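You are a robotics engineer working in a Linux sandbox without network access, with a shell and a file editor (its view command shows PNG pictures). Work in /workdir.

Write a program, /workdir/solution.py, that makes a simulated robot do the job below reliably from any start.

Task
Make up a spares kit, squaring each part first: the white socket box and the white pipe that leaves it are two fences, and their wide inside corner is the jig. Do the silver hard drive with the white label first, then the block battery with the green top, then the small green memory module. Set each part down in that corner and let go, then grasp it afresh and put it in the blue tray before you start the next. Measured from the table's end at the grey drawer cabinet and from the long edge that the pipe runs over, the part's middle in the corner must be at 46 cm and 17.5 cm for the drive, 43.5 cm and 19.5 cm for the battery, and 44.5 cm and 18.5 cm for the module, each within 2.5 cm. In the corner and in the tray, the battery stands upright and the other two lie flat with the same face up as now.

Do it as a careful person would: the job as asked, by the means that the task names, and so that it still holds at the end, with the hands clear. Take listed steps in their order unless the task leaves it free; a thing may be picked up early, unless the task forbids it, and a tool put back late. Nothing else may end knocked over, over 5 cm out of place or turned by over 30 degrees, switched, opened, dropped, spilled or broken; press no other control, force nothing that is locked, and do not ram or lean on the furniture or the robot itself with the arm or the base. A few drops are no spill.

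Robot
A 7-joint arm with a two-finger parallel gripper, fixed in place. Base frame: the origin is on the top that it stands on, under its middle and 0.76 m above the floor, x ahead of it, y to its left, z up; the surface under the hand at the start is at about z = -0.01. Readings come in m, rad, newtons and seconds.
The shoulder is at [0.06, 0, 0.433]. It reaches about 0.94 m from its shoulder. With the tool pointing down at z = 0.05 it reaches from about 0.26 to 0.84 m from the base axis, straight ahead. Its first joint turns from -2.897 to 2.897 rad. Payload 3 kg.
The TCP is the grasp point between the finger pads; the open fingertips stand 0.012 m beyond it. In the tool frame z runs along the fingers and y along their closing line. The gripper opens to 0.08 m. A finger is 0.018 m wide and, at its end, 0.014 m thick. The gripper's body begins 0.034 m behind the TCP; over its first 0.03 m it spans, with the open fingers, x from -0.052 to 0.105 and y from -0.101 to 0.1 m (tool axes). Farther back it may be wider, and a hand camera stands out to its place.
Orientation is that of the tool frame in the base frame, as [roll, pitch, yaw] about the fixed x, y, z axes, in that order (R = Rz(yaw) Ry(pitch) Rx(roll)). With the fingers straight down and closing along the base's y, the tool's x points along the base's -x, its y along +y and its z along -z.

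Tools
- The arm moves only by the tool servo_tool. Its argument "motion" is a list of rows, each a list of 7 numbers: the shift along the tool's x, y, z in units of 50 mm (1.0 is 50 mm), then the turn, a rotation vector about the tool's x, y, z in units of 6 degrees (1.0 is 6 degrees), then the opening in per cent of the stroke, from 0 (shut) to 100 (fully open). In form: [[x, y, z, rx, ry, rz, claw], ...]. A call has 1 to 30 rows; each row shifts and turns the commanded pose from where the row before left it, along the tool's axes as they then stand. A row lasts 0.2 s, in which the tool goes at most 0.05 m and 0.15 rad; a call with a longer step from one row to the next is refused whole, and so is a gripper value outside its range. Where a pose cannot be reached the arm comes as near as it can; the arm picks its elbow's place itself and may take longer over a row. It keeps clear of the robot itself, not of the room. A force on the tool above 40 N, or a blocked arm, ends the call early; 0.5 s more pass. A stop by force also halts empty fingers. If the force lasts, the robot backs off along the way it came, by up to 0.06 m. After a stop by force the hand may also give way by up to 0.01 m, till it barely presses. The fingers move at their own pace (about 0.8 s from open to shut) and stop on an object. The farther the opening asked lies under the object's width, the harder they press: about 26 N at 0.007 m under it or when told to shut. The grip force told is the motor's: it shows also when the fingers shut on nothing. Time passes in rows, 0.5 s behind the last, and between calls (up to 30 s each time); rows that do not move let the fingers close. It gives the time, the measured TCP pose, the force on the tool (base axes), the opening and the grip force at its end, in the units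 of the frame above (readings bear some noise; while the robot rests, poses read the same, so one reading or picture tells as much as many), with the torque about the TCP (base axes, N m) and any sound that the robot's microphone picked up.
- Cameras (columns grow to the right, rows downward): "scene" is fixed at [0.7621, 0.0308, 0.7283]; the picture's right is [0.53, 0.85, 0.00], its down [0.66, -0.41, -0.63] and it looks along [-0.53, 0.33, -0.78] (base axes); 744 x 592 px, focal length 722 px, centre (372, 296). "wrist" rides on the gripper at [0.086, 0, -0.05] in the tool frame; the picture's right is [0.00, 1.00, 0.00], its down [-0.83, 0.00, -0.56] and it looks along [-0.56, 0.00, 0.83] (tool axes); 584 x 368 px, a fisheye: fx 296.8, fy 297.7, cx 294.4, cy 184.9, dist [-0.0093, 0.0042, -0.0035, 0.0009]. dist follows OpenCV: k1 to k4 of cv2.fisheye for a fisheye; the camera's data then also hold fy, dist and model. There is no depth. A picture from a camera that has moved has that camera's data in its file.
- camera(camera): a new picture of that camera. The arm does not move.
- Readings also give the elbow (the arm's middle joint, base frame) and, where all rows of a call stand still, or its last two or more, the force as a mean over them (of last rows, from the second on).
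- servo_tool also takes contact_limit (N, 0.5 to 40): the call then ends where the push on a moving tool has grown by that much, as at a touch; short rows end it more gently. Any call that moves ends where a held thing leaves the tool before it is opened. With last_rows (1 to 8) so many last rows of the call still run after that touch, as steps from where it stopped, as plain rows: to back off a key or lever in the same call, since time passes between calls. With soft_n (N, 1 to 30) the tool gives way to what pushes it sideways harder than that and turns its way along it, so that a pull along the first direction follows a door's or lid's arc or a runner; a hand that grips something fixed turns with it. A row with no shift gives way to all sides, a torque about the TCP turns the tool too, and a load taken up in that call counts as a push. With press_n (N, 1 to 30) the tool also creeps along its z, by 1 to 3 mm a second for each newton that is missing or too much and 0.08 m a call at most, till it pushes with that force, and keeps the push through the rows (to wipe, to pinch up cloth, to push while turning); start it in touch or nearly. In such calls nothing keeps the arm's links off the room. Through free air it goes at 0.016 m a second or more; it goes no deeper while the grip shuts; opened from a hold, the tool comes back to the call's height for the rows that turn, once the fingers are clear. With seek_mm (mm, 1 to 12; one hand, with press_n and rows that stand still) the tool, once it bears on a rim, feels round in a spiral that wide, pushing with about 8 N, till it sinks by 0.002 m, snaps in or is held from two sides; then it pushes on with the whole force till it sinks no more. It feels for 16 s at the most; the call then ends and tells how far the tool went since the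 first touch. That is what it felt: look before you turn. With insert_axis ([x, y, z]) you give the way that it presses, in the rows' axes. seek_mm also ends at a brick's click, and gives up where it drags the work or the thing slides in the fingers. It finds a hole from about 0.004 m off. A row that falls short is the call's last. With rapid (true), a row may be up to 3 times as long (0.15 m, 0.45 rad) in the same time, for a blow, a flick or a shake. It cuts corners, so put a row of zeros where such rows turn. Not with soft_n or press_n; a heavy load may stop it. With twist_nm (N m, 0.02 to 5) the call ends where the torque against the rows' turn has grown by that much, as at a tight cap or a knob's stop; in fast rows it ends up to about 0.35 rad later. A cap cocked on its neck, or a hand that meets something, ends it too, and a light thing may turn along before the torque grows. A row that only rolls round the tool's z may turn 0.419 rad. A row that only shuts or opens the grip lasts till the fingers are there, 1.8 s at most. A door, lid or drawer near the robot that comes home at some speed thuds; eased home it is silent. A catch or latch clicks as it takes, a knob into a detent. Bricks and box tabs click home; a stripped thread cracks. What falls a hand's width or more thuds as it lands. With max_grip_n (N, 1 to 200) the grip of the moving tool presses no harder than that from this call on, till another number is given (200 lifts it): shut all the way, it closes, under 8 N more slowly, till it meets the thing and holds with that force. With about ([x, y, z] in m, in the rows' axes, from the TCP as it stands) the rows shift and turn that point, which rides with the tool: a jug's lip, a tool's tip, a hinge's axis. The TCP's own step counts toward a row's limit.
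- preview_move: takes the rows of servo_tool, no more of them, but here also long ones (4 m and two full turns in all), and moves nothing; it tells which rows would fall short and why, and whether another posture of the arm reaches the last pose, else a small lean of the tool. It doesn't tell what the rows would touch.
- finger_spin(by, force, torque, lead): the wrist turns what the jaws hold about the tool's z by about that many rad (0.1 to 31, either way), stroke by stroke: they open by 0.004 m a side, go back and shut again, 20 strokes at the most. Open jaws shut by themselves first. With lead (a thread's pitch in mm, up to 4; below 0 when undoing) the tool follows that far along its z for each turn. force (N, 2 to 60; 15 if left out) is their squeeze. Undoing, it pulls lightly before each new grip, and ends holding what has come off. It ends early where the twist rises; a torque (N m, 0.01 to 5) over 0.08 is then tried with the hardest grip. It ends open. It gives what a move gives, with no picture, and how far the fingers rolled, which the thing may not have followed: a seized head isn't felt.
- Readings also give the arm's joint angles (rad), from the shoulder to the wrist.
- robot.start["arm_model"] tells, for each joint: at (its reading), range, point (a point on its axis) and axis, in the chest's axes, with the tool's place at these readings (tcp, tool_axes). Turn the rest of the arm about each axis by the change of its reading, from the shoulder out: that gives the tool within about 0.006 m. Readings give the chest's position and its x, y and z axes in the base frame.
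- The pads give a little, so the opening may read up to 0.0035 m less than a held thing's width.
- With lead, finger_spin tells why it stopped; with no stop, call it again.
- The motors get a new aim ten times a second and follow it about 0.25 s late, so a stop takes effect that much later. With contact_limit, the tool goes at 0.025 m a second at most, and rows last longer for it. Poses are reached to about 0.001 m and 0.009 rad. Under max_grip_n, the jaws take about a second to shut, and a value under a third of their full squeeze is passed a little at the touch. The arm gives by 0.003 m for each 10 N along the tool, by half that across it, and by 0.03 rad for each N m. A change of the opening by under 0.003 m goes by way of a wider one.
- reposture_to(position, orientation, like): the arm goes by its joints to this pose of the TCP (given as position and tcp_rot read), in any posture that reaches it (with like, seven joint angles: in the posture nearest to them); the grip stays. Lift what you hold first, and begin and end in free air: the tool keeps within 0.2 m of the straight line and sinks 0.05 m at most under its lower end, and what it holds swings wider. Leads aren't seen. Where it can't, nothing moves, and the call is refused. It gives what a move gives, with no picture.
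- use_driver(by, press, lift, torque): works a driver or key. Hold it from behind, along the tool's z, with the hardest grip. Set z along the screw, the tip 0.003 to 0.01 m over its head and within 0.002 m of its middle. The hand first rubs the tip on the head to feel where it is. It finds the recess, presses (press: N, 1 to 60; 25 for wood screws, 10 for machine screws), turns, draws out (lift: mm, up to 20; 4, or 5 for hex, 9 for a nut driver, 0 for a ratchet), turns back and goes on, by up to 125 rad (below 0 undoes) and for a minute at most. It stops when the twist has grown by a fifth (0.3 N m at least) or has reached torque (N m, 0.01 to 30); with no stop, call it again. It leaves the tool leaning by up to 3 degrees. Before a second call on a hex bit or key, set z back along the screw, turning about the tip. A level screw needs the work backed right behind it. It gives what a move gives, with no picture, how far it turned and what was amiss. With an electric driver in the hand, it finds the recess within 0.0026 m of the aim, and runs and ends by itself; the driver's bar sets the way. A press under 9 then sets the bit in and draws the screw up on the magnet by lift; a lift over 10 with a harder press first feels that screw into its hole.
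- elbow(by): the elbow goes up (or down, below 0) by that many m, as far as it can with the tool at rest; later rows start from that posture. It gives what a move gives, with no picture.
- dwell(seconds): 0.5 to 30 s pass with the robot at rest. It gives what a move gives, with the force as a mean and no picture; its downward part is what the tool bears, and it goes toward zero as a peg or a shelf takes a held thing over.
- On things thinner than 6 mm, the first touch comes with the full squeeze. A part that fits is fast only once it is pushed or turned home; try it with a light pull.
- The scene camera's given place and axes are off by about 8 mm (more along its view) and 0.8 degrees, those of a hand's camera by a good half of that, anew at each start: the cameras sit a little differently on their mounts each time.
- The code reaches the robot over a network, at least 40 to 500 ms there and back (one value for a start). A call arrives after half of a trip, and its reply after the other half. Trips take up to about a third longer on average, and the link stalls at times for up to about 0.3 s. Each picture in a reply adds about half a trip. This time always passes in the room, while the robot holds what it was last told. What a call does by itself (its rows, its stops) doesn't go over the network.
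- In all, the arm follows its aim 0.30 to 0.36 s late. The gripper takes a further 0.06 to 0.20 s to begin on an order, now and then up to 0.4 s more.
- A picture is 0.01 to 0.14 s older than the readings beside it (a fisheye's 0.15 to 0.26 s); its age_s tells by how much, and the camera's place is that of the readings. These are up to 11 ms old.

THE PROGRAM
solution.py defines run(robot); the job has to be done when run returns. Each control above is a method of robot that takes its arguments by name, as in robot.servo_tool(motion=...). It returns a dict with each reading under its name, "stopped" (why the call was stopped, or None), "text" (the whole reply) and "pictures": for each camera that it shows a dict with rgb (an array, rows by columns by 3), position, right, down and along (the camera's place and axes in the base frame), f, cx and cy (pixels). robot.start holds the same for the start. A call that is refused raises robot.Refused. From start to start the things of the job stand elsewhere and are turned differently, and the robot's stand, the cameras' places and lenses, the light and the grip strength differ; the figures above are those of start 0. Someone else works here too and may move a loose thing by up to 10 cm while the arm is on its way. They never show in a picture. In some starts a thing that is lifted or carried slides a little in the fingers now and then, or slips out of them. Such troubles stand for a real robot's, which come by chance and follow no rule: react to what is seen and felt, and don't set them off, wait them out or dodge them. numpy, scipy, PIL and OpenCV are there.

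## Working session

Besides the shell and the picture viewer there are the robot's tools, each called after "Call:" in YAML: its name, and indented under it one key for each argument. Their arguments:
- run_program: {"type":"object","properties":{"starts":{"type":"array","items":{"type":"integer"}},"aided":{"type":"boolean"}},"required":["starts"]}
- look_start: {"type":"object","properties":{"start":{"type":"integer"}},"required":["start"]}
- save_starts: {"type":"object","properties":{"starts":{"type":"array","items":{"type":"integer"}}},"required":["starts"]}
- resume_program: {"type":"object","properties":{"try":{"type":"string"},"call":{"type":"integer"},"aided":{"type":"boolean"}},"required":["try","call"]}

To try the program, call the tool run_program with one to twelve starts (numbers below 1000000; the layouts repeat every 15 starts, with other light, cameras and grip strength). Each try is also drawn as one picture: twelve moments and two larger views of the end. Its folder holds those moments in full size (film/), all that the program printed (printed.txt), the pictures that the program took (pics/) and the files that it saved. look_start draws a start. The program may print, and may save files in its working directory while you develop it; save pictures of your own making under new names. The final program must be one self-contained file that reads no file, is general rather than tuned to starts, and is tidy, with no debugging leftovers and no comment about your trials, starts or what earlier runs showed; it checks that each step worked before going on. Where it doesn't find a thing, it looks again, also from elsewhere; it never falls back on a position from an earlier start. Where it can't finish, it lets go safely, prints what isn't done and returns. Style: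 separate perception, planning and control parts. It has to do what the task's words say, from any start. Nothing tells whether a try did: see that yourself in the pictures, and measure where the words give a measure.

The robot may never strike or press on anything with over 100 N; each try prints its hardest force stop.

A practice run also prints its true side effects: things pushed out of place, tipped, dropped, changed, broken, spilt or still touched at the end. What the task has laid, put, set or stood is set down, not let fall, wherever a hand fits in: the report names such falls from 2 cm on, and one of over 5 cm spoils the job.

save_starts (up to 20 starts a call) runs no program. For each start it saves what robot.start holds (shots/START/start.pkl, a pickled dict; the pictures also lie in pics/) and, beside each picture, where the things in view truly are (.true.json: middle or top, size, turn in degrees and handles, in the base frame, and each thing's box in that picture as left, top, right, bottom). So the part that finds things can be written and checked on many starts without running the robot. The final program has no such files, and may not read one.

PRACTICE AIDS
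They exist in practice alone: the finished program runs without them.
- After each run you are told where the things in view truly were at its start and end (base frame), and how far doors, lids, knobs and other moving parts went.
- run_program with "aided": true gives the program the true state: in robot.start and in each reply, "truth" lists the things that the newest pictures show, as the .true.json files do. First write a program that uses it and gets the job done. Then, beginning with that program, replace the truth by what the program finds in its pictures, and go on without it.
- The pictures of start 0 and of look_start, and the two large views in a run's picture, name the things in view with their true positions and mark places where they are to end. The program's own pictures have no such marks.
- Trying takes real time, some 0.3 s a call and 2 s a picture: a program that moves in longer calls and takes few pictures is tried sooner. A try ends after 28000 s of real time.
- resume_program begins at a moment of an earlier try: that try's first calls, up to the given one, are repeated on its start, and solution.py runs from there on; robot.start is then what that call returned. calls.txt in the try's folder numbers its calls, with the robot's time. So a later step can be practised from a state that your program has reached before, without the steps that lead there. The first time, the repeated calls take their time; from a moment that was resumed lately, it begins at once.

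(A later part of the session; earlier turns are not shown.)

View /workdir/dev/m1.png

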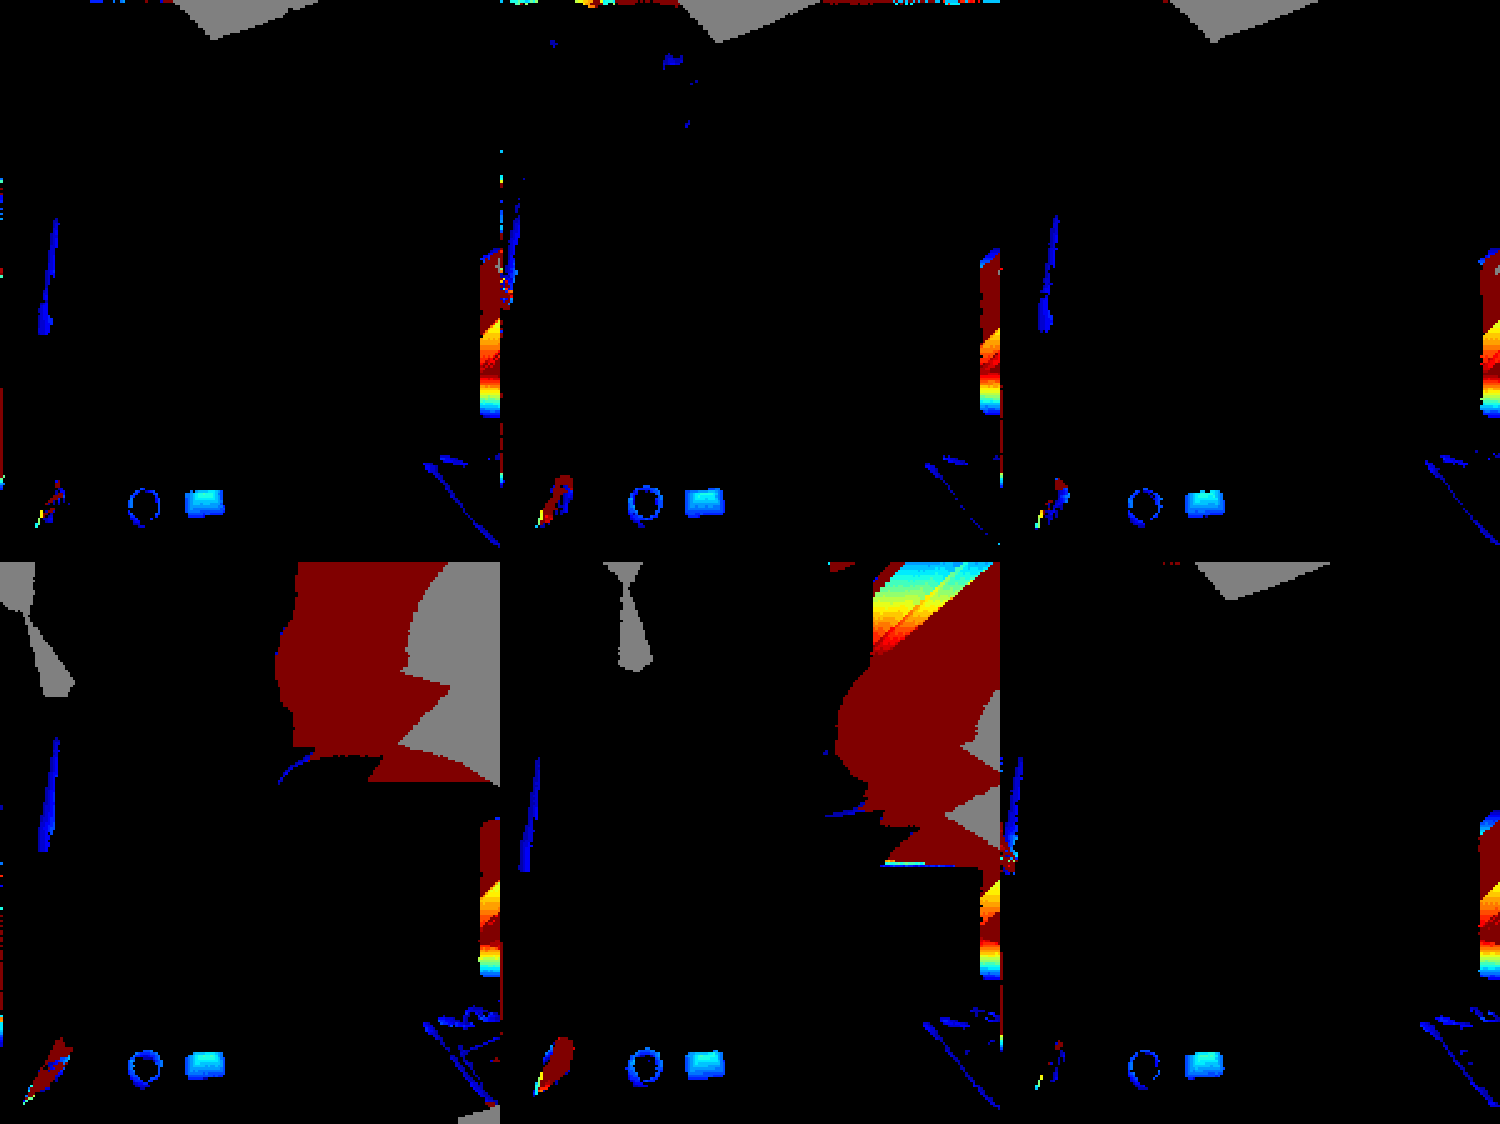

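```bash
cd /workdir && ls -la . src dev runs && cat src/a_models.py
```

```text
.:
total 44
drwxr-xr-x  8 agent agent 4096 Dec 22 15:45 .
drwxr-xr-x 22 root  root  4096 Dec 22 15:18 ..
drwxr-xr-x  2 agent agent 4096 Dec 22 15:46 dev
drwxr-xr-x  2 agent agent 4096 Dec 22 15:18 pics
drwxr-xr-x 13 agent agent 4096 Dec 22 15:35 runs
drwxr-xr-x 22 agent agent 4096 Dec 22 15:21 shots
-rw-r--r--  1 agent agent 7845 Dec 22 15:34 solution.py
drwxr-xr-x  2 agent agent 4096 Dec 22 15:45 src
drwxr-xr-x  3 agent agent 4096 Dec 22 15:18 start0

dev:
total 3028
drwxr-xr-x 2 agent agent    4096 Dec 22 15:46 .
drwxr-xr-x 8 agent agent    4096 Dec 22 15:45 ..
-rw-r--r-- 1 agent agent    7845 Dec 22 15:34 aided.py
-rw-r--r-- 1 agent agent    3942 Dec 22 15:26 cal.py
-rw-r--r-- 1 agent agent     678 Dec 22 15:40 crops.py
-rw-r--r-- 1 agent agent     176 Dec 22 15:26 d003.npy
-rw-r--r-- 1 agent agent    4419 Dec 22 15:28 fit.py
-rw-r--r-- 1 agent agent    1344 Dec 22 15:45 lib.py
-rw-r--r-- 1 agent agent   49290 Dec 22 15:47 m1.png
-rw-r--r-- 1 agent agent 2957502 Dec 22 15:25 m2.png
-rw-r--r-- 1 agent agent    2508 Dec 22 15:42 meas.py
-rw-r--r-- 1 agent agent     613 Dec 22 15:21 mont.py
-rw-r--r-- 1 agent agent     281 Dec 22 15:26 ortho.py
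-rw-r--r-- 1 agent agent   20978 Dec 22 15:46 sol.py
-rw-r--r-- 1 agent agent     738 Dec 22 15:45 t1.py
-rw-r--r-- 1 agent agent    2167 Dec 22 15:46 t2.py

runs:
total 52
drwxr-xr-x 13 agent agent 4096 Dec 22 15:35 .
drwxr-xr-x  8 agent agent 4096 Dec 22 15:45 ..
drwxr-xr-x  3 agent agent 4096 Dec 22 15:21 002_start1
drwxr-xr-x  4 agent agent 4096 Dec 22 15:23 003_start0
drwxr-xr-x  4 agent agent 4096 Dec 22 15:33 004_start0
drwxr-xr-x  4 agent agent 4096 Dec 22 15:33 004_start2
drwxr-xr-x  4 agent agent 4096 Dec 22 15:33 004_start8
drwxr-xr-x  4 agent agent 4096 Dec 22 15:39 005_start1
drwxr-xr-x  4 agent agent 4096 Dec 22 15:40 005_start2
drwxr-xr-x  4 agent agent 4096 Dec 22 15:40 005_start3
drwxr-xr-x  4 agent agent 4096 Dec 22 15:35 005_start4
drwxr-xr-x  4 agent agent 4096 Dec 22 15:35 005_start5
drwxr-xr-x  4 agent agent 4096 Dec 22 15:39 005_start6

src:
total 32
drwxr-xr-x 2 agent agent  4096 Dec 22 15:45 .
drwxr-xr-x 8 agent agent  4096 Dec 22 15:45 ..
-rw-r--r-- 1 agent agent  7852 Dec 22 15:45 a_models.py
-rw-r--r-- 1 agent agent 13126 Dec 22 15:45 b_perception.py
"""Make up a spares kit: square three parts in the jig, then lay them in the tray.

Sections: geometry, the things of the job, perception, planning, control, the job.
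Lengths are in metres, angles in radians, poses are 4 x 4 matrices in the base frame.
"""
import itertools
from dataclasses import dataclass, replace

import cv2
import numpy as np
from scipy.ndimage import map_coordinates
from scipy.optimize import least_squares
from scipy.spatial.transform import Rotation


class Setback(Exception):
    """A step did not go as planned; the message tells what was seen or felt."""


# ======================================================================================
# Geometry
# ======================================================================================

DEG = np.pi / 180
UP = np.array([0.0, 0.0, 1.0])


def frame(position=(0, 0, 0), yaw=0.0, pitch=0.0, roll=0.0):
    """Pose, or array of poses, from positions and angles."""
    position = np.asarray(position, float)
    angles = np.stack(np.broadcast_arrays(roll, pitch, yaw, position[..., 0])[:3], -1)
    pose = np.zeros(angles.shape[:-1] + (4, 4))
    turn = Rotation.from_euler("xyz", angles.reshape(-1, 3)).as_matrix()
    pose[..., :3, :3] = turn.reshape(angles.shape[:-1] + (3, 3))
    pose[..., :3, 3] = position
    pose[..., 3, 3] = 1
    return pose


def apply(pose, points):
    """Points (N x 3) carried by a pose or by each of an array of poses."""
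    return points @ np.swapaxes(pose[..., :3, :3], -1, -2) + pose[..., None, :3, 3]


def place_of(pose):
    return pose[..., :3, 3]


def yaw_of(pose):
    """Heading, taken from the y axis so that it holds at any pitch."""
    return np.arctan2(-pose[..., 0, 1], pose[..., 1, 1])


def tilt_of(pose):
    return np.arccos(np.clip(pose[..., 2, 2], -1, 1))


def shifted(pose, by):
    return frame(by) @ pose


def levelled(pose):
    return frame(place_of(pose), yaw_of(pose))


def relative(base, pose):
    return np.linalg.inv(base) @ pose


def distance(a, b):
    return np.linalg.norm(place_of(a) - place_of(b), axis=-1)


def wrap(angle, period=2 * np.pi):
    return (angle + period / 2) % period - period / 2


def ramp(value, zero, one):
    return np.clip((value - zero) / (one - zero), 0, 1)


def block(x0, x1, y0, y1, z0, z1, rounding=0.0):
    """Vertices of a box whose upright edges are rounded."""
    arc = np.linspace(0, np.pi / 2, 4 if rounding else 1)
    insets = rounding * (1 - np.c_[np.cos(arc), np.sin(arc)])
    return np.array([(x, y, z) for dx, dy in insets for x in (x0 + dx, x1 - dx)
                     for y in (y0 + dy, y1 - dy) for z in (z0, z1)])


def sheet(x0, x1, y0, y1, z, step):
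    """Points that cover a level rectangle, its border included."""
    xs = np.linspace(x0, x1, int(np.ceil(abs(x1 - x0) / step)) + 1)
    ys = np.linspace(y0, y1, int(np.ceil(abs(y1 - y0) / step)) + 1)
    return np.stack(np.meshgrid(xs, ys, z), -1).reshape(-1, 3)


def panel(length, width, z, hole=(0, 0)):
    """Points on a centred rectangle, without those of a centred hole."""
    points = sheet(-length / 2, length / 2, -width / 2, width / 2, z, width / 24)
    return points[(np.abs(points[:, :2]) >= np.divide(hole, 2)).any(1)]


def surround(length, width, z, gap):
    """Points on a band that runs round a centred rectangle at a small distance."""
    return panel(length + 5 * gap, width + 5 * gap, z, (length + 2 * gap, width + 2 * gap))


# ======================================================================================
# The things of the job
# ======================================================================================

@dataclass(eq=False)
class Form:
    """A thing as it rests on one face: origin under its middle, x along its length."""
    size: tuple
    colour: str
    patches: list       # (colour class, level points) that show from above
    solids: list        # convex pieces, as vertices


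@dataclass(eq=False)
class Part:
    name: str
    form: Form          # as it has to rest
    fallen: tuple       # other forms that it may take after a slip
    middle: tuple       # its middle in the jig, from the table's end and long edge
    slot: tuple         # its preferred middle in the tray, x away from the robot


@dataclass(eq=False)
class Sighting:
    form: Form
    pose: np.ndarray
    quality: float = 0.0

    def solids(self):
        return [apply(self.pose, solid) for solid in self.form.solids]


def box_form(size, colour, rounding, face=None, marks=None):
    """Form of a plain box whose top shows its colour on `face` and pale `marks`."""
    length, width, height = size
    patches = [(colour, panel(0.9 * length, 0.85 * width, height) if face is None else face),
               ("not " + colour, surround(length, width, height, 0.0015 + width / 20))]
    if marks is not None:
        patches.append(("pale", marks))
    solid = block(-length / 2, length / 2, -width / 2, width / 2, 0, height, rounding)
    return Form(size, colour, patches, [solid])


def standing_battery(colour):
    return box_form((0.026, 0.017, 0.045), colour, 0.002,
                    panel(0.023, 0.014, 0.045, (0.03, 0.009)), BATTERY_STUDS)


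def jig_form():
    """Socket box and pipe. Origin in their wide inside corner, x along the box."""
    box = block(-0.033, 0.267, 0, 0.1, 0, 0.0395, 0.005)
    pipe = np.array([(0.008 * np.cos(a) - 0.008, y, 0.009 + 0.008 * np.sin(a))
                     for a in np.arange(24) * 15 * DEG for y in (-0.2, 0)])
    beside_box = surround(0.3, 0.1, 0.02, 0.012) + (0.117, 0.05, 0)
    on_pipe = sheet(-0.012, -0.004, -0.18, -0.03, 0.012, 0.004)
    beside_pipe = np.r_[on_pipe - (0.028, 0, 0), on_pipe + (0.028, 0, 0)]
    patches = [("pale", sheet(-0.028, 0.262, 0.005, 0.095, 0.04, 0.004)), ("pale", on_pipe),
               ("cloth", beside_box), ("not pale", beside_pipe)]
    return Form((0.3, 0.1, 0.04), "pale", patches, [box, pipe])


BATTERY_STUDS = panel(0.016, 0.003, 0.048, (0.01, 0.01))
BATTERY = standing_battery("green")
OTHER_BATTERY = standing_battery("blue")
LYING_BATTERIES = (box_form((0.045, 0.017, 0.026), "green", 0.002),
                   box_form((0.045, 0.026, 0.017), "green", 0.002))
DRIVE = box_form((0.1, 0.07, 0.007), "pale", 0.002)
MODULE = box_form((0.0676, 0.03, 0.002), "green", 0,
                  panel(0.065, 0.024, 0.002, (0.059, 0.016)), panel(0.046, 0.005, 0.003))
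PARTS = (Part("hard drive", DRIVE, (), (0.46, 0.175), (-0.034, 0.0)),
         Part("battery", BATTERY, LYING_BATTERIES, (0.435, 0.195), (0.056, 0.043)),
         Part("memory module", MODULE, (), (0.445, 0.185), (0.05, -0.023)))
MIDDLE_TOLERANCE = 0.025

JIG = jig_form()
JIG_ON_TABLE = np.array([0.398, 0.215])     # the corner, from the table's end and long edge
TABLE_SIZE = np.array([1.84, 0.9])
JIG_FITTINGS = [block(-0.006, 0.02, 0.032, 0.068, 0, 0.052),        # switch
                block(0.075, 0.26, 0.008, 0.092, 0, 0.043),         # socket plates
                block(0.195, 0.24, 0.028, 0.125, 0, 0.072)]         # plug

TRAY = box_form((0.2, 0.14, 0.018), "blue", 0.012)
TRAY_FLOOR = 0.003
TRAY_ROOM = np.array([0.091, 0.061])        # half size of the floor that parts may use
TRAY_WALLS = [wall for s in (-1, 1) for wall in (
    block(0.096 * s, 0.1 * s, -0.07, 0.07, 0, 0.018),
    block(-0.1, 0.1, 0.066 * s, 0.07 * s, 0, 0.018))]

# The hand's frame: origin at the TCP, z up the hand, y along the closing line, camera at -x.
HAND_TO_TOOL = frame(pitch=np.pi)
STROKE = 0.08
FINGERTIP = 0.0122
STAND = block(-0.21, 0.145, -0.13, 0.23, 0, 0.1)


def finger_solids(gap):
    """Tip and shank of both fingers in the hand's frame."""
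    inner = gap / 2
    return [solid for s in (-1, 1) for solid in (
        block(-0.009, 0.009, s * inner, s * (inner + 0.014), -FINGERTIP, 0.009),
        block(-0.011, 0.011, s * inner, s * (inner + 0.026), 0.009, 0.04))]
```

```bash
cd /workdir && cat src/b_perception.py
```

```text
# ======================================================================================
# Perception
# ======================================================================================

EDGE_CONTRAST = 9       # least colour step, in grey levels over two pixels, at an outline
EDGE_INSET = 0.35       # pixels by which blur draws an outline in
CLEAR_SIGHT = 0.5       # share of its outline that a thing must show to count as seen
TALLEST = 0.25          # height given to a thing whose top shows against no background


def colour_layers(rgb):
    """Soft colour classes (0 to 1), and per class a signal that drops at its outline."""
    r, g, b = cv2.split(cv2.GaussianBlur(np.asarray(rgb, np.float32), (0, 0), 0.7))
    most, least = np.maximum(np.maximum(r, g), b), np.minimum(np.minimum(r, g), b)
    level = most + 12
    green = (ramp((g - r) / level, -0.04, 0.03) * ramp((g - b) / level, 0.04, 0.11)
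             * ramp(r, 225, 195))
    blue = ramp((b - r) / level, 0.12, 0.25) * ramp((b - g) / level, -0.02, 0.06)
    pale = ramp((r - g) / level, 0.25, 0.12) * (1 - green) * (1 - blue) * ramp(most, 30, 55)
    sheen = 0.54 + 0.44 * ramp(r, 150, 240)
    cloth = (g < sheen * r) & (b < g + 4) & (g - b < 62) & (r - b > 28)
    return {"green": green, "blue": blue, "pale": pale, "cloth": cloth.astype(np.float32),
            "green edge": g - np.maximum(r, b), "blue edge": b - r, "pale edge": least - most}


class View:
    """A picture with its camera. `mount` corrects the camera's given pose."""

    def __init__(self, picture, mount=np.eye(4), in_the_way=()):
        axes = np.column_stack([picture["right"], picture["down"], picture["along"]])
        self.given = frame(picture["position"])
        self.given[:3, :3] = Rotation.from_matrix(axes).as_matrix()
        self.pose = self.given @ mount
        self.focal = np.array([picture["f"], picture.get("fy", picture["f"])])
        self.centre = np.array([picture["cx"], picture["cy"]])
        self.fisheye = picture["dist"] if picture.get("model") == "fisheye" else None
        self.layers = colour_layers(picture["rgb"])
        self.hidden = self.cover(in_the_way, 24)
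        if self.fisheye is not None:
            rows, columns = np.indices(self.hidden.shape)
            radius = np.hypot(columns - self.centre[0], rows - self.centre[1])
            self.hidden |= (radius > self.focal[0]) | (rows > 0.9 * len(rows))

    def project(self, points):
        local = (points - place_of(self.pose)) @ self.pose[:3, :3]
        if self.fisheye is None:
            scale = 1 / np.maximum(local[..., 2], 1e-6)
        else:
            off_axis = np.hypot(local[..., 0], local[..., 1]) + 1e-12
            angle = np.arctan2(off_axis, local[..., 2])
            scale = angle * np.polyval([*self.fisheye[::-1], 1], angle ** 2) / off_axis
        return local[..., :2] * scale[..., None] * self.focal + self.centre

    def cover(self, solids, margin):
        """Mask of the pixels on the solids or within `margin` pixels of them."""
        mask = np.zeros(self.layers["pale"].shape, np.uint8)
        for solid in solids:
            rim = np.linspace(*solid[self.silhouette(solid)], 10, axis=1).reshape(-1, 3)
            polygon = [np.round(self.project(rim)).astype(np.int32)]
            cv2.fillPoly(mask, polygon, 1)
            cv2.polylines(mask, polygon, True, 1, 2 * margin)
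        return mask > 0

    def silhouette(self, solid):
        """Vertex numbers (from, to) of the edges that bound a convex solid below the camera."""
        rays = solid - place_of(self.pose)
        flat = rays[:, :2] / np.maximum(-rays[:, 2:], 1e-3)
        ring = cv2.convexHull(flat.astype(np.float32), returnPoints=False)[:, 0]
        return np.array([ring, np.roll(ring, -1)])

    def read(self, layer, pixels):
        """Values of a layer at these pixels; NaN where the picture shows nothing of use."""
        where = np.moveaxis(pixels[..., ::-1], -1, 0)
        hidden = map_coordinates(self.hidden, where, order=0, cval=1)
        return np.where(hidden, np.nan, map_coordinates(layer, where, order=1))


def consensus(views, colour, points):
    """How far the views agree that these points are of a colour class (or "not" of it)."""
    name = colour.removeprefix("not ")
    votes = np.array([view.read(view.layers[name], view.project(points)) for view in views])
    if name != colour:
        votes = 1 - votes
    return (np.nansum(votes, 0) + 0.05) / (np.isfinite(votes).sum(0) + 0.15)


def likeness(views, sighting):
    """How well the colours on and round a sighting suit its form, from 0 to 1."""
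    return np.prod([consensus(views, colour, apply(sighting.pose, points)).mean()
                    for colour, points in sighting.form.patches])


def search(views, form, centre, radius, count=3):
    """The likeliest rough sightings of a form that rests level, at the height of `centre`."""
    cell = np.clip(form.size[1] / 12, 0.002, 0.006)
    ticks = np.arange(-radius, radius, cell)
    ground = np.stack(np.meshgrid(ticks, ticks, 0, indexing="ij"), -1)[:, :, 0] + centre
    extent = max(np.linalg.norm(points[:, :2], axis=1).max() for _, points in form.patches)
    half = int(extent / cell) + 1
    bins = (np.arange(-half, half + 2) - 0.5) * cell
    yaws = np.arange(0, 360, 3) * DEG if form is JIG else np.arange(0, 180, 10) * DEG
    scores = np.ones((len(yaws), len(ticks), len(ticks)), np.float32)
    for colour, points in form.patches:
        layer = consensus(views, colour, ground + points[0, 2] * UP).astype(np.float32)
        for score, turned in zip(scores, apply(frame(yaw=yaws), points)):
            kernel = np.histogram2d(turned[:, 0], turned[:, 1], bins)[0] / len(points)
            score *= cv2.filter2D(layer, -1, kernel)
    best, found = scores.max(0), []
    least = max(0.04, 0.35 * best.max())
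    while len(found) < count and best.max() > least:
        i, j = np.unravel_index(best.argmax(), best.shape)
        found.append(Sighting(form, frame(ground[i, j], yaws[scores[:, i, j].argmax()])))
        best[np.linalg.norm(ground - ground[i, j], axis=-1) < 0.7 * form.size[1]] = 0
    return found


class Outline:
    """Points on a sighting's outline in one view, each paired with the nearby colour edge."""

    def __init__(self, view, sighting, reach):
        points, along, inward = self._sample(view, sighting)
        pixels = view.project(points)
        normals = (view.project(points + 1e-3 * along) - pixels)[:, ::-1] * (1, -1)
        normals /= np.linalg.norm(normals, axis=1, keepdims=True)
        outward = pixels - view.project(points + 1e-3 * inward)
        normals *= np.sign((outward * normals).sum(1, keepdims=True))

        steps = np.arange(-reach - 1.5, reach + 1.6, 0.5)
        profile = view.read(view.layers[sighting.form.colour + " edge"],
                            pixels[:, None] + normals[:, None] * steps[:, None])
        visible = np.isfinite(profile).all(1)
        drop = np.nan_to_num(profile[:, :-4] - profile[:, 4:])
        peak = drop[:, 1:-1].argmax(1) + 1
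        before, at, after = (drop[np.arange(len(peak)), peak + k] for k in (-1, 0, 1))
        offset = steps[peak + 2] + 0.25 * (before - after) / np.minimum(
            before - 2 * at + after, -1e-6)
        matched = visible & (at > EDGE_CONTRAST) & (at >= np.maximum(before, after))

        self.view, self.visible = view, visible.sum()
        self.points = apply(np.linalg.inv(sighting.pose), points[matched])
        self.normals = normals[matched]
        self.edges = (pixels + normals * (offset[:, None] + EDGE_INSET))[matched]

    @staticmethod
    def _sample(view, sighting):
        """Points every few pixels, with the directions along the outline and into it."""
        samples = []
        for solid in sighting.solids():
            starts, ends = solid[view.silhouette(solid)]
            lengths = np.linalg.norm(view.project(starts) - view.project(ends), axis=1)
            for start, end, count in zip(starts, ends, np.minimum(lengths // 2.5, 100)):
                points = start + np.outer(np.arange(count) + 0.5, end - start) / max(count, 1)
                samples.append(np.broadcast_arrays(points, end - start, solid.mean(0) - points))
        return np.concatenate(samples, axis=1)

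    def misfit(self, pose):
        """Pixels by which the outline at this pose misses each edge."""
        pixels = self.view.project(apply(pose, self.points))
        return ((pixels - self.edges) * self.normals).sum(1)


def solve(misfit, count, reach):
    """The small step in `count` unknowns that best removes a misfit, outliers aside."""
    return least_squares(lambda step: np.r_[misfit(step), 20 * step], np.zeros(count),
                         loss="cauchy", f_scale=reach / 4, x_scale=0.01, max_nfev=12).x


def nudged(pose, x, y, yaw, z=0.0, pitch=0.0, roll=0.0):
    """A pose shifted along, and turned on the spot about, the base's axes."""
    place = place_of(pose)
    return frame(place + (x, y, z), yaw, pitch, roll) @ shifted(pose, -place)


def fit(views, sighting, free=False, reaches=(7, 3.5, 2)):
    """Lay a sighting's outline on the pictures; it keeps its height and tilt unless `free`."""
    turn = 2 / sighting.form.size[0]
    scale = np.array([1, 1, turn, 1, turn, turn][:6 if free else 3])
    for reach in reaches:
        pose = sighting.pose
        outlines = [Outline(view, sighting, reach) for view in views]

        def misfit(step):
            moved = nudged(pose, *(step * scale))
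            return np.concatenate([outline.misfit(moved) for outline in outlines])

        step = solve(misfit, len(scale), reach)
        visible = max(sum(outline.visible for outline in outlines), 25)
        sighting = Sighting(sighting.form, nudged(pose, *(step * scale)),
                            (np.abs(misfit(step)) < reach / 2).sum() / visible)
    return sighting


def find(views, forms, centres, radius, free=False, taken=()):
    """The best sighting of any of the forms, or None. Nothing is sought on `taken` things."""
    best, best_merit = None, 0.1
    for form, centre in itertools.product(forms, centres):
        guesses = [guess for guess in search(views, form, centre, radius, 8)
                   if not any(lies_over(guess.pose, thing) for thing in taken)]
        for guess in guesses[:3]:
            seen = fit(views, guess, free, (12, 8, 5, 3, 2) if free else (7, 3.5, 2))
            merit = seen.quality ** 2 * likeness(views, seen) ** (1 / len(form.patches))
            if seen.quality > CLEAR_SIGHT and merit > best_merit:
                best, best_merit = seen, merit
    return best


def lies_over(pose, thing):
    """Whether a pose's origin is within the footprint of a thing's main solid."""
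    local, body = place_of(relative(thing.pose, pose))[:2], thing.form.solids[0][:, :2]
    return bool(np.all((body.min(0) < local) & (local < body.max(0))))


def calibrate(views, things, mount, table_z=None):
    """Adjust the hand camera's mount, and the things on the table, till all views agree.

    The table's height is solved for as well unless it is given. The views are updated.
    """
    if table_z is not None:
        rise = table_z - things[0].pose[2, 3]
        things = [replace(thing, pose=shifted(thing.pose, rise * UP)) for thing in things]
        mount = relative(views[0].given, shifted(views[0].given @ mount, rise * UP))

    def adjust(step):
        new_mount = mount @ frame(step[:3], *step[3:6])
        for view in views:
            view.pose = view.given @ new_mount
        lift = step[6] if table_z is None else 0.0
        return new_mount, [replace(thing, pose=nudged(thing.pose, *move, lift))
                           for thing, move in zip(things, step[7:].reshape(-1, 3))]

    def misfit(step):
        new_mount, moved = adjust(step)
        return np.concatenate([100 * place_of(new_mount)] + [
            outline.misfit(thing.pose) for thing, own in zip(moved, outlines) for outline in own])

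    unknowns = 7 + 3 * len(things)
    adjust(np.zeros(unknowns))
    for reach in (16, 10, 6, 3, 2):
        outlines = [[Outline(view, thing, reach) for view in views] for thing in things]
        mount, things = adjust(solve(misfit, unknowns, reach))
    return mount, things


def clutter_heights(views, known, ground):
    """Upper bounds on the height of unknown things over points of the table; NaN if unseen.

    A point in the air is empty if some view sees the cloth or a known thing through it.
    """
    backgrounds = [np.maximum(view.layers["cloth"], view.cover(known, 2)) for view in views]
    heights = np.zeros(len(ground))
    rising = np.arange(len(ground))
    for height in np.arange(0.002, TALLEST, 0.005):
        points = ground[rising] + height * UP
        votes = np.array([view.read(background, view.project(points))
                          for view, background in zip(views, backgrounds)])
        unseen = np.isnan(votes).all(0) & (heights[rising] == 0)
        heights[rising[unseen]] = np.nan
        rising = rising[~unseen & ~(votes > 0.5).any(0)]
        heights[rising] = height + 0.003
    return heights
```

```bash
cd /workdir && cat dev/aided.py && cat dev/lib.py dev/t2.py dev/mont.py
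```

```text
import numpy as np, pickle, time
from scipy.spatial.transform import Rotation as Rot
def down(h): return Rot.from_euler('xyz',[np.pi,0,np.pi+h]).as_matrix()
wrap=lambda a,per=2*np.pi:(a+per/2)%per-per/2
azim=lambda p:np.arctan2(p[1],p[0]-.06)
rad=np.radians
def ik(p,h):
    r=np.hypot(p[0]-.06,p[1])-.088; z=p[2]+.207-.433; a=np.hypot(.316,.0825); b=np.hypot(.384,.0825); d=np.hypot(r,z)
    t=np.arctan2(r,z); A=np.arccos((a*a+d*d-b*b)/(2*a*d)); B=np.arccos((b*b+d*d-a*a)/(2*b*d))
    q2=t-A-np.arctan2(.0825,.316); f=t+B+np.arctan2(.0825,.384)
    return [float(x) for x in (azim(p),q2,0,f-q2,0,np.pi-f,-(rad(45)+wrap(h-azim(p)-rad(45))))]
def zmax(p):
    r=np.hypot(p[0]-.06,p[1])-.088
    return 1 if r>.22 else .226-np.sqrt(.22**2-r*r)
class Arm:
    def __init__(s,robot):
        s.r=robot; s.take(robot.start); s.claw=100; s.log=[]
    def take(s,d):
        s.d=d; s.p=np.array(d['position']); s.R=Rot.from_euler('xyz',d['tcp_rot']).as_matrix(); return d
    def go(s,p,h=None,claw=None,step=0.03,tail=1,**k):
        if claw is not None: s.claw=claw
        p=np.array(p,float); p[2]=min(p[2],zmax(p)); un=lambda h,p:azim(p)+rad(45)+wrap(h-azim(p)-rad(45))
        h0=un(np.arctan2(-s.R[1,0],-s.R[0,0]),s.p); h=h0 if h is None else un(h,p)
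        n=int(max(1,np.ceil(np.linalg.norm(p-s.p)/step),np.ceil(abs(h-h0)/0.13)))
        rows=[];Rc=s.R
        for i in range(n):
            Rn=down(h0+(h-h0)*(i+1)/n)
            rows.append([*(Rc.T@(p-s.p)/n/0.05),*(Rot.from_matrix(Rc.T@Rn).as_rotvec(degrees=True)/6),s.claw]); Rc=Rn
        rows+=[[0]*6+[s.claw]]*tail
        for i in range(0,len(rows),30):
            q0=s.d['joint angles']
            d=s.take(s.r.servo_tool(motion=[[float(x) for x in r] for r in rows[i:i+30]],**k)); s.log.append((q0,rows[i:i+30],d['joint angles'],d['stopped']))
            if d['stopped']: break
        s.out.append(f"t{d['time']} go {np.round(p,4)} err {np.round((s.p-p)*1000,1)} F{d['wrist_force']} gap {d['finger_gap']} {d['grasp_force']} q{d['joint angles']} {d['stopped']}")
        if d['stopped'] and 'as was asked' not in d['stopped']: print(s.out[-1])
        if 'sound' in d['text'] or 'heard' in d['text']: print(d['time'],[l for l in d['text'].split('\n') if 'sound' in l or 'heard' in l])
        return d
    def jump(s,p,h):
        p=np.array(p,float); q=ik(p,h); t=s.d['time']; q0=s.d['joint angles']
        try: d=s.take(s.r.reposture_to(position=[float(x) for x in p],orientation=[float(x) for x in Rot.from_matrix(down(h)).as_euler('xyz')],like=q))
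        except s.r.Refused as e: print('REFUSED',s.p,p,np.round(q,2),e); return s.go(p,h)
        s.out.append(f"t{d['time']} JUMP dt {d['time']-t:.1f} dq {np.abs(np.subtract(q,q0)).max():.2f} {np.round(p,4)} err {np.round((s.p-p)*1000,1)} gap {d['finger_gap']} qerr{np.round(np.subtract(d['joint angles'],q),2)} {d['stopped']}")
        if d['stopped']: print(s.out[-1]); print(d['text'])
def run(robot):
    a=Arm(robot); a.out=[]; out=[]
    try: job(robot,a,out)
    finally:
        pickle.dump(dict(views=out,log=a.log,model=robot.start['arm_model']),open('views.pkl','wb')); open('log.txt','w').write('\n'.join(a.out))
def job(robot,a,out):
    K={}
    def learn(d):
        tr=d['truth']; tr=tr['things'] if isinstance(tr,dict) else tr
        for t in tr:
            if 'centre' not in t: continue
            n=t['name']
            if n=='block battery':
                if 'spare hard drive' not in K: continue
                K.setdefault('ty',round((K['spare hard drive']['yaw']-8)/45)*45)
                if abs(wrap(t['yaw']-K['ty']+15,360))<1.1 and ('blue' not in K or np.linalg.norm(np.subtract(K['blue']['centre'],t['centre']))<.01): n='blue'
            if n in K and 'plug' not in n and np.linalg.norm(np.subtract(K[n]['centre'],t['centre']))>.004 and n!=K.get('busy'): print('MOVED',a.d['time'],n,K[n]['centre'],K[n].get('yaw'),t['centre'],t.get('yaw'),'tcp',a.p)
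            K[n]=t
        return tr
    def snap(tag,c='wrist'):
        d=robot.camera(camera=c); out.append(dict(tag=tag,cam=c,pic=d['pictures'][c],truth=learn(d),p=a.p,R=a.R,gap=a.d['finger_gap'],q=a.d['joint angles']))
    for c in ('scene','wrist'): out.append(dict(tag='start',cam=c,pic=robot.start['pictures'][c],truth=learn(robot.start),p=a.p,R=a.R,gap=.08,q=a.d['joint angles']))
    sc=robot.start['pictures']['scene']; c=sc['position']-sc['along']*sc['position'][2]/sc['along'][2]; az=azim(c)
    a.go([*a.p[:2],.38]); a.go([.06+.38*np.cos(az),.38*np.sin(az),.38],az,tail=2); snap('over'); snap('over','scene')
    th=rad(K['ty']+180); U=np.array([np.cos(th),np.sin(th),0]);V=np.array([-U[1],U[0],0]);Z=np.array([0,0,1.])
    O=np.array(K['socket box switch']['centre'])-.405*U-.265*V-.045*Z
    T=lambda u,v,z:O+u*U+v*V+z*Z
    C=T(.28,.3,.31)
    for rel in (-80,-15,50,115,180):
        h=azim(C)+rad(rel); a.jump(C-.07*np.array([np.cos(h),np.sin(h),0]),h); a.take(robot.dwell(seconds=.5)); snap('ring')
    H=th+np.pi/2
    a.jump(T(.48,.17,.28),H); a.go(T(.48,.17,.18),H,tail=2); snap('jig')
    def pose(n):
        t=K[n]; return np.array(t['centre']),rad(t['yaw']+(90 if 'module' in n else 0))
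    def inhand(n,tag):
        snap(tag); p,y=pose(n); s=f"  {tag} t{a.d['time']} inhand {np.round(a.R.T@(p-a.p)*1000)} tilt {K[n]['tilt']} gap {a.d['finger_gap']}"; a.out.append(s)
        cur=a.R.T@(p-a.p)
        if np.linalg.norm(cur-K['ref'])>.003 or K[n]['tilt']>2: print(n,s); K['ref']=cur
    def pick(n,w,hz,pref):
        for k in range(3):
            p,y=pose(n); h=pref+wrap(y-pref,np.pi); op=min(100,(w+.02)/.0008)
            if np.linalg.norm(p[:2]-a.p[:2])>.02:
                a.go([*a.p[:2],max(a.p[2],O[2]+.2)]); a.jump([*p[:2],min(a.p[2],zmax(p))],h); a.go([*p[:2],O[2]+.17],h,tail=2); snap('high '+n)
                if np.linalg.norm(pose(n)[0]-p)>.003: continue
            a.go([*p[:2],O[2]+.09+hz],h,100,tail=2); snap('low '+n)
            if np.linalg.norm(pose(n)[0]-p)<.003: break
        K['busy']=n
        a.go([*p[:2],O[2]+.03+2*hz],h,op); a.go([*p[:2],O[2]+.022+2*hz],h)
        a.go([*p[:2],O[2]+(.01 if not hz else .012+hz)],h,step=.001 if not hz else .004,contact_limit=3)
        a.go(a.p,claw=0,tail=2); K['ref']=a.R.T@(p-a.p); a.go(a.p+[0,0,.02],step=.01); inhand(n,'lifted')
        a.go(a.p+[0,0,.05]); return abs(a.d['finger_gap']-w)<.005
    def put(n,w,hz,p,h,tag):
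        a.jump([*p[:2],min(a.p[2],zmax(p))],h); inhand(n,'carried')
        if abs(a.d['finger_gap']-w)>.005: return False
        a.go(p+[0,0,.035+hz],h); a.go(p+[0,0,.024+hz],h,tail=2); inhand(n,'lowered')
        a.go(p+[0,0,.005+hz],h,step=.001,contact_limit=3)
        a.go(a.p,claw=(w+.008)/.0008,tail=2); a.go(a.p+[0,0,.04],step=.01); a.go(p+[0,0,.1+hz],claw=100,tail=2); snap(tag+' '+n)
        print(tag,n,np.round((pose(n)[0]-p)*1000),round(np.degrees(wrap(pose(n)[1]-h,np.pi))),K[n]['tilt']); K['busy']=None; return True
    for n,w,hz,tx in (('spare hard drive',.07,0,-.012),('block battery',.017,.02,-.072),('spare memory module',.03,0,.06)):
        goal={'spare hard drive':T(.46,.161,0),'block battery':T(.435,.195,0),'spare memory module':T(.445,.177,0)}[n]
        for k in range(3):
            if pick(n,w,hz,th+(rad(90) if hz or 'module' in n else 0)) and put(n,w,hz,goal,H,'corner'): break
            a.go([*a.p[:2],O[2]+.25],claw=100,tail=2); snap('lost'); snap('lost','scene'); print('LOST',n,K[n])
        for k in range(3):
            ok=pick(n,w,hz,H)
            t=K['blue parts tray']; y=th+wrap(rad(t['yaw'])-th,np.pi); y+=np.pi*(K['ty']==0); p=np.array([*t['centre'][:2],O[2]+.003])-tx*np.array([np.cos(y),np.sin(y),0])
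            if ok and put(n,w,hz,p,y+(0 if hz else np.pi/2),'tray'): break
            a.go([*a.p[:2],O[2]+.25],claw=100,tail=2); snap('lost'); snap('lost','scene'); print('LOST',n,K[n])
    a.go([*a.p[:2],O[2]+.25],tail=2); snap('end'); snap('end','scene')
import glob,pickle,time,sys,numpy as np
np.set_printoptions(precision=4,suppress=True,linewidth=200)
open('dev/sol.py','w').write(''.join(open(f).read() for f in sorted(glob.glob('src/*.py'))))
from sol import *
from mont import mont
NAMES={'spare hard drive':DRIVE,'spare memory module':MODULE,'blue parts tray':TRAY}
def truths(ds):
    tr={}
    for d in ds:
        for t in d['truth']:
            if 'centre' not in t: continue
            n=t['name']
            if n=='block battery' and t['yaw'] in(-150,165,-15): n='blue'
            tr[n]=t
    return tr
def err(s,t,off=0):
    if s is None: return 'NONE'
    if t is None: return '?'
    e=(place_of(s.pose)[:2]-t['centre'][:2])*1000
    return f"{np.hypot(*e):.1f}mm/{np.degrees(wrap(yaw_of(s.pose)-np.radians(t['yaw']+off),np.pi)):.0f}d q{s.quality:.2f}"
def mkview(d,mount=np.eye(4)):
    H=frame(d['p']); H[:3,:3]=d['R']; H=H@HAND_TO_TOOL
    return View(d['pic'],mount,[apply(H,s) for s in finger_solids(d['gap'])]) if d['cam']=='wrist' else View(d['pic'])
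def draw(rgb,v,sightings,k=1):
    im=cv2.resize(np.ascontiguousarray(rgb[:,:,::-1]),None,fx=k,fy=k)
    for s in sightings:
        if s is None: continue
        for p in v.project(Outline._sample(v,s)[0]): cv2.circle(im,tuple(np.round((p+.5)*k-.5).astype(int).tolist()),0 if k<2 else 1,(0,255,255),-1)
    return im
from lib import *
ims=[]
for run in ['004_start0','004_start8','005_start1','005_start2','005_start3','005_start6']:
    D=pickle.load(open(f'runs/{run}/views.pkl','rb'))['views']; tr=truths(D[:10]); tz=tr['spare hard drive']['foot_top_z'][0]; t=time.time()
    sv=mkview(D[0]); hint=[search([sv],f,np.array([.06,0,0]),.95)[0] for f in (JIG,TRAY)]
    R=[d for d in D if d['tag'] in('ring','jig')]; V=[mkview(d) for d in R]
    th=[search(V[:5],h.form,place_of(h.pose),.45)[0] for h in hint]
    m,th=calibrate(V[:5],th,np.eye(4)); z1=th[0].pose[2,3]; m1=place_of(m)*1000
    m,th=calibrate(V,th,m,tz)
    print(run,round(time.time()-t,1),'z1',round((z1-tz)*1000,1),m1.round(1),(place_of(m)*1000).round(1),(Rotation.from_matrix(m[:3,:3]).as_rotvec()*1000).round(1),'jig',((apply(th[0].pose,np.array([[.007,.05,0]]))[0,:2]-tr['socket box switch']['centre'][:2])*1000).round(1),np.degrees(yaw_of(th[0].pose)).round(2),round(fit(V,th[0]).quality,2),round(likeness(V,th[0]),2))
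    t=time.time(); c=(place_of(th[0].pose)+place_of(th[1].pose))/2; S=[]
    for f,n,off in((TRAY,'blue parts tray',0),(DRIVE,'spare hard drive',0),(BATTERY,'block battery',0),(OTHER_BATTERY,'blue',0),(MODULE,'spare memory module',90)):
        s=find(V,[f],[c],.45,taken=[th[0]]); S.append(s); print('    ',n,err(s,tr.get(n),off),s and [round(float(consensus(V,c_,apply(s.pose,p)).mean()),2) for c_,p in f.patches],'others',[(round(float(likeness(V,x)),2),round(float(x.quality),2)) for x in [fit(V,g) for g in search(V,f,c,.45)[1:]]])
    for f in LYING_BATTERIES: print('     lying',[(round(float(likeness(V,x)),2),round(float(x.quality),2)) for x in [fit(V,g) for g in search(V,f,c,.45)]])
    t1=time.time()
    g=np.stack(np.meshgrid(np.arange(-.398,.4,.004),np.arange(.685,-.215,-.004),0),-1)[:,:,0]
    H=clutter_heights(V,[x for s in S+[th[0]] if s for x in s.solids()],apply(th[0].pose,g.reshape(-1,3))).reshape(g.shape[:2]); print('  t',t1-t,time.time()-t1)
    im=cv2.applyColorMap(np.clip(np.nan_to_num(H)/.125*255,0,255).astype(np.uint8),cv2.COLORMAP_JET); im[np.isnan(H)]=128; im[H==0]=0; ims.append(cv2.resize(im,None,fx=2.5,fy=2.5,interpolation=0))
mont(ims,3,1,'dev/m1.png')
import sys,cv2,numpy as np
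def mont(files,cols,scale,out):
    ims=[cv2.imread(f) if isinstance(f,str) else f for f in files]
    ims=[cv2.resize(i,None,fx=scale,fy=scale,interpolation=cv2.INTER_AREA if scale<1 else cv2.INTER_CUBIC) for i in ims]
    h=max(i.shape[0] for i in ims); w=max(i.shape[1] for i in ims)
    rows=(len(ims)+cols-1)//cols
    M=np.zeros((rows*h,cols*w,3),np.uint8)
    for k,i in enumerate(ims):
        M[k//cols*h:k//cols*h+i.shape[0],k%cols*w:k%cols*w+i.shape[1]]=i
    cv2.imwrite(out,M)
if __name__=='__main__':
    mont(sys.argv[4:],int(sys.argv[2]),float(sys.argv[3]),sys.argv[1])
```

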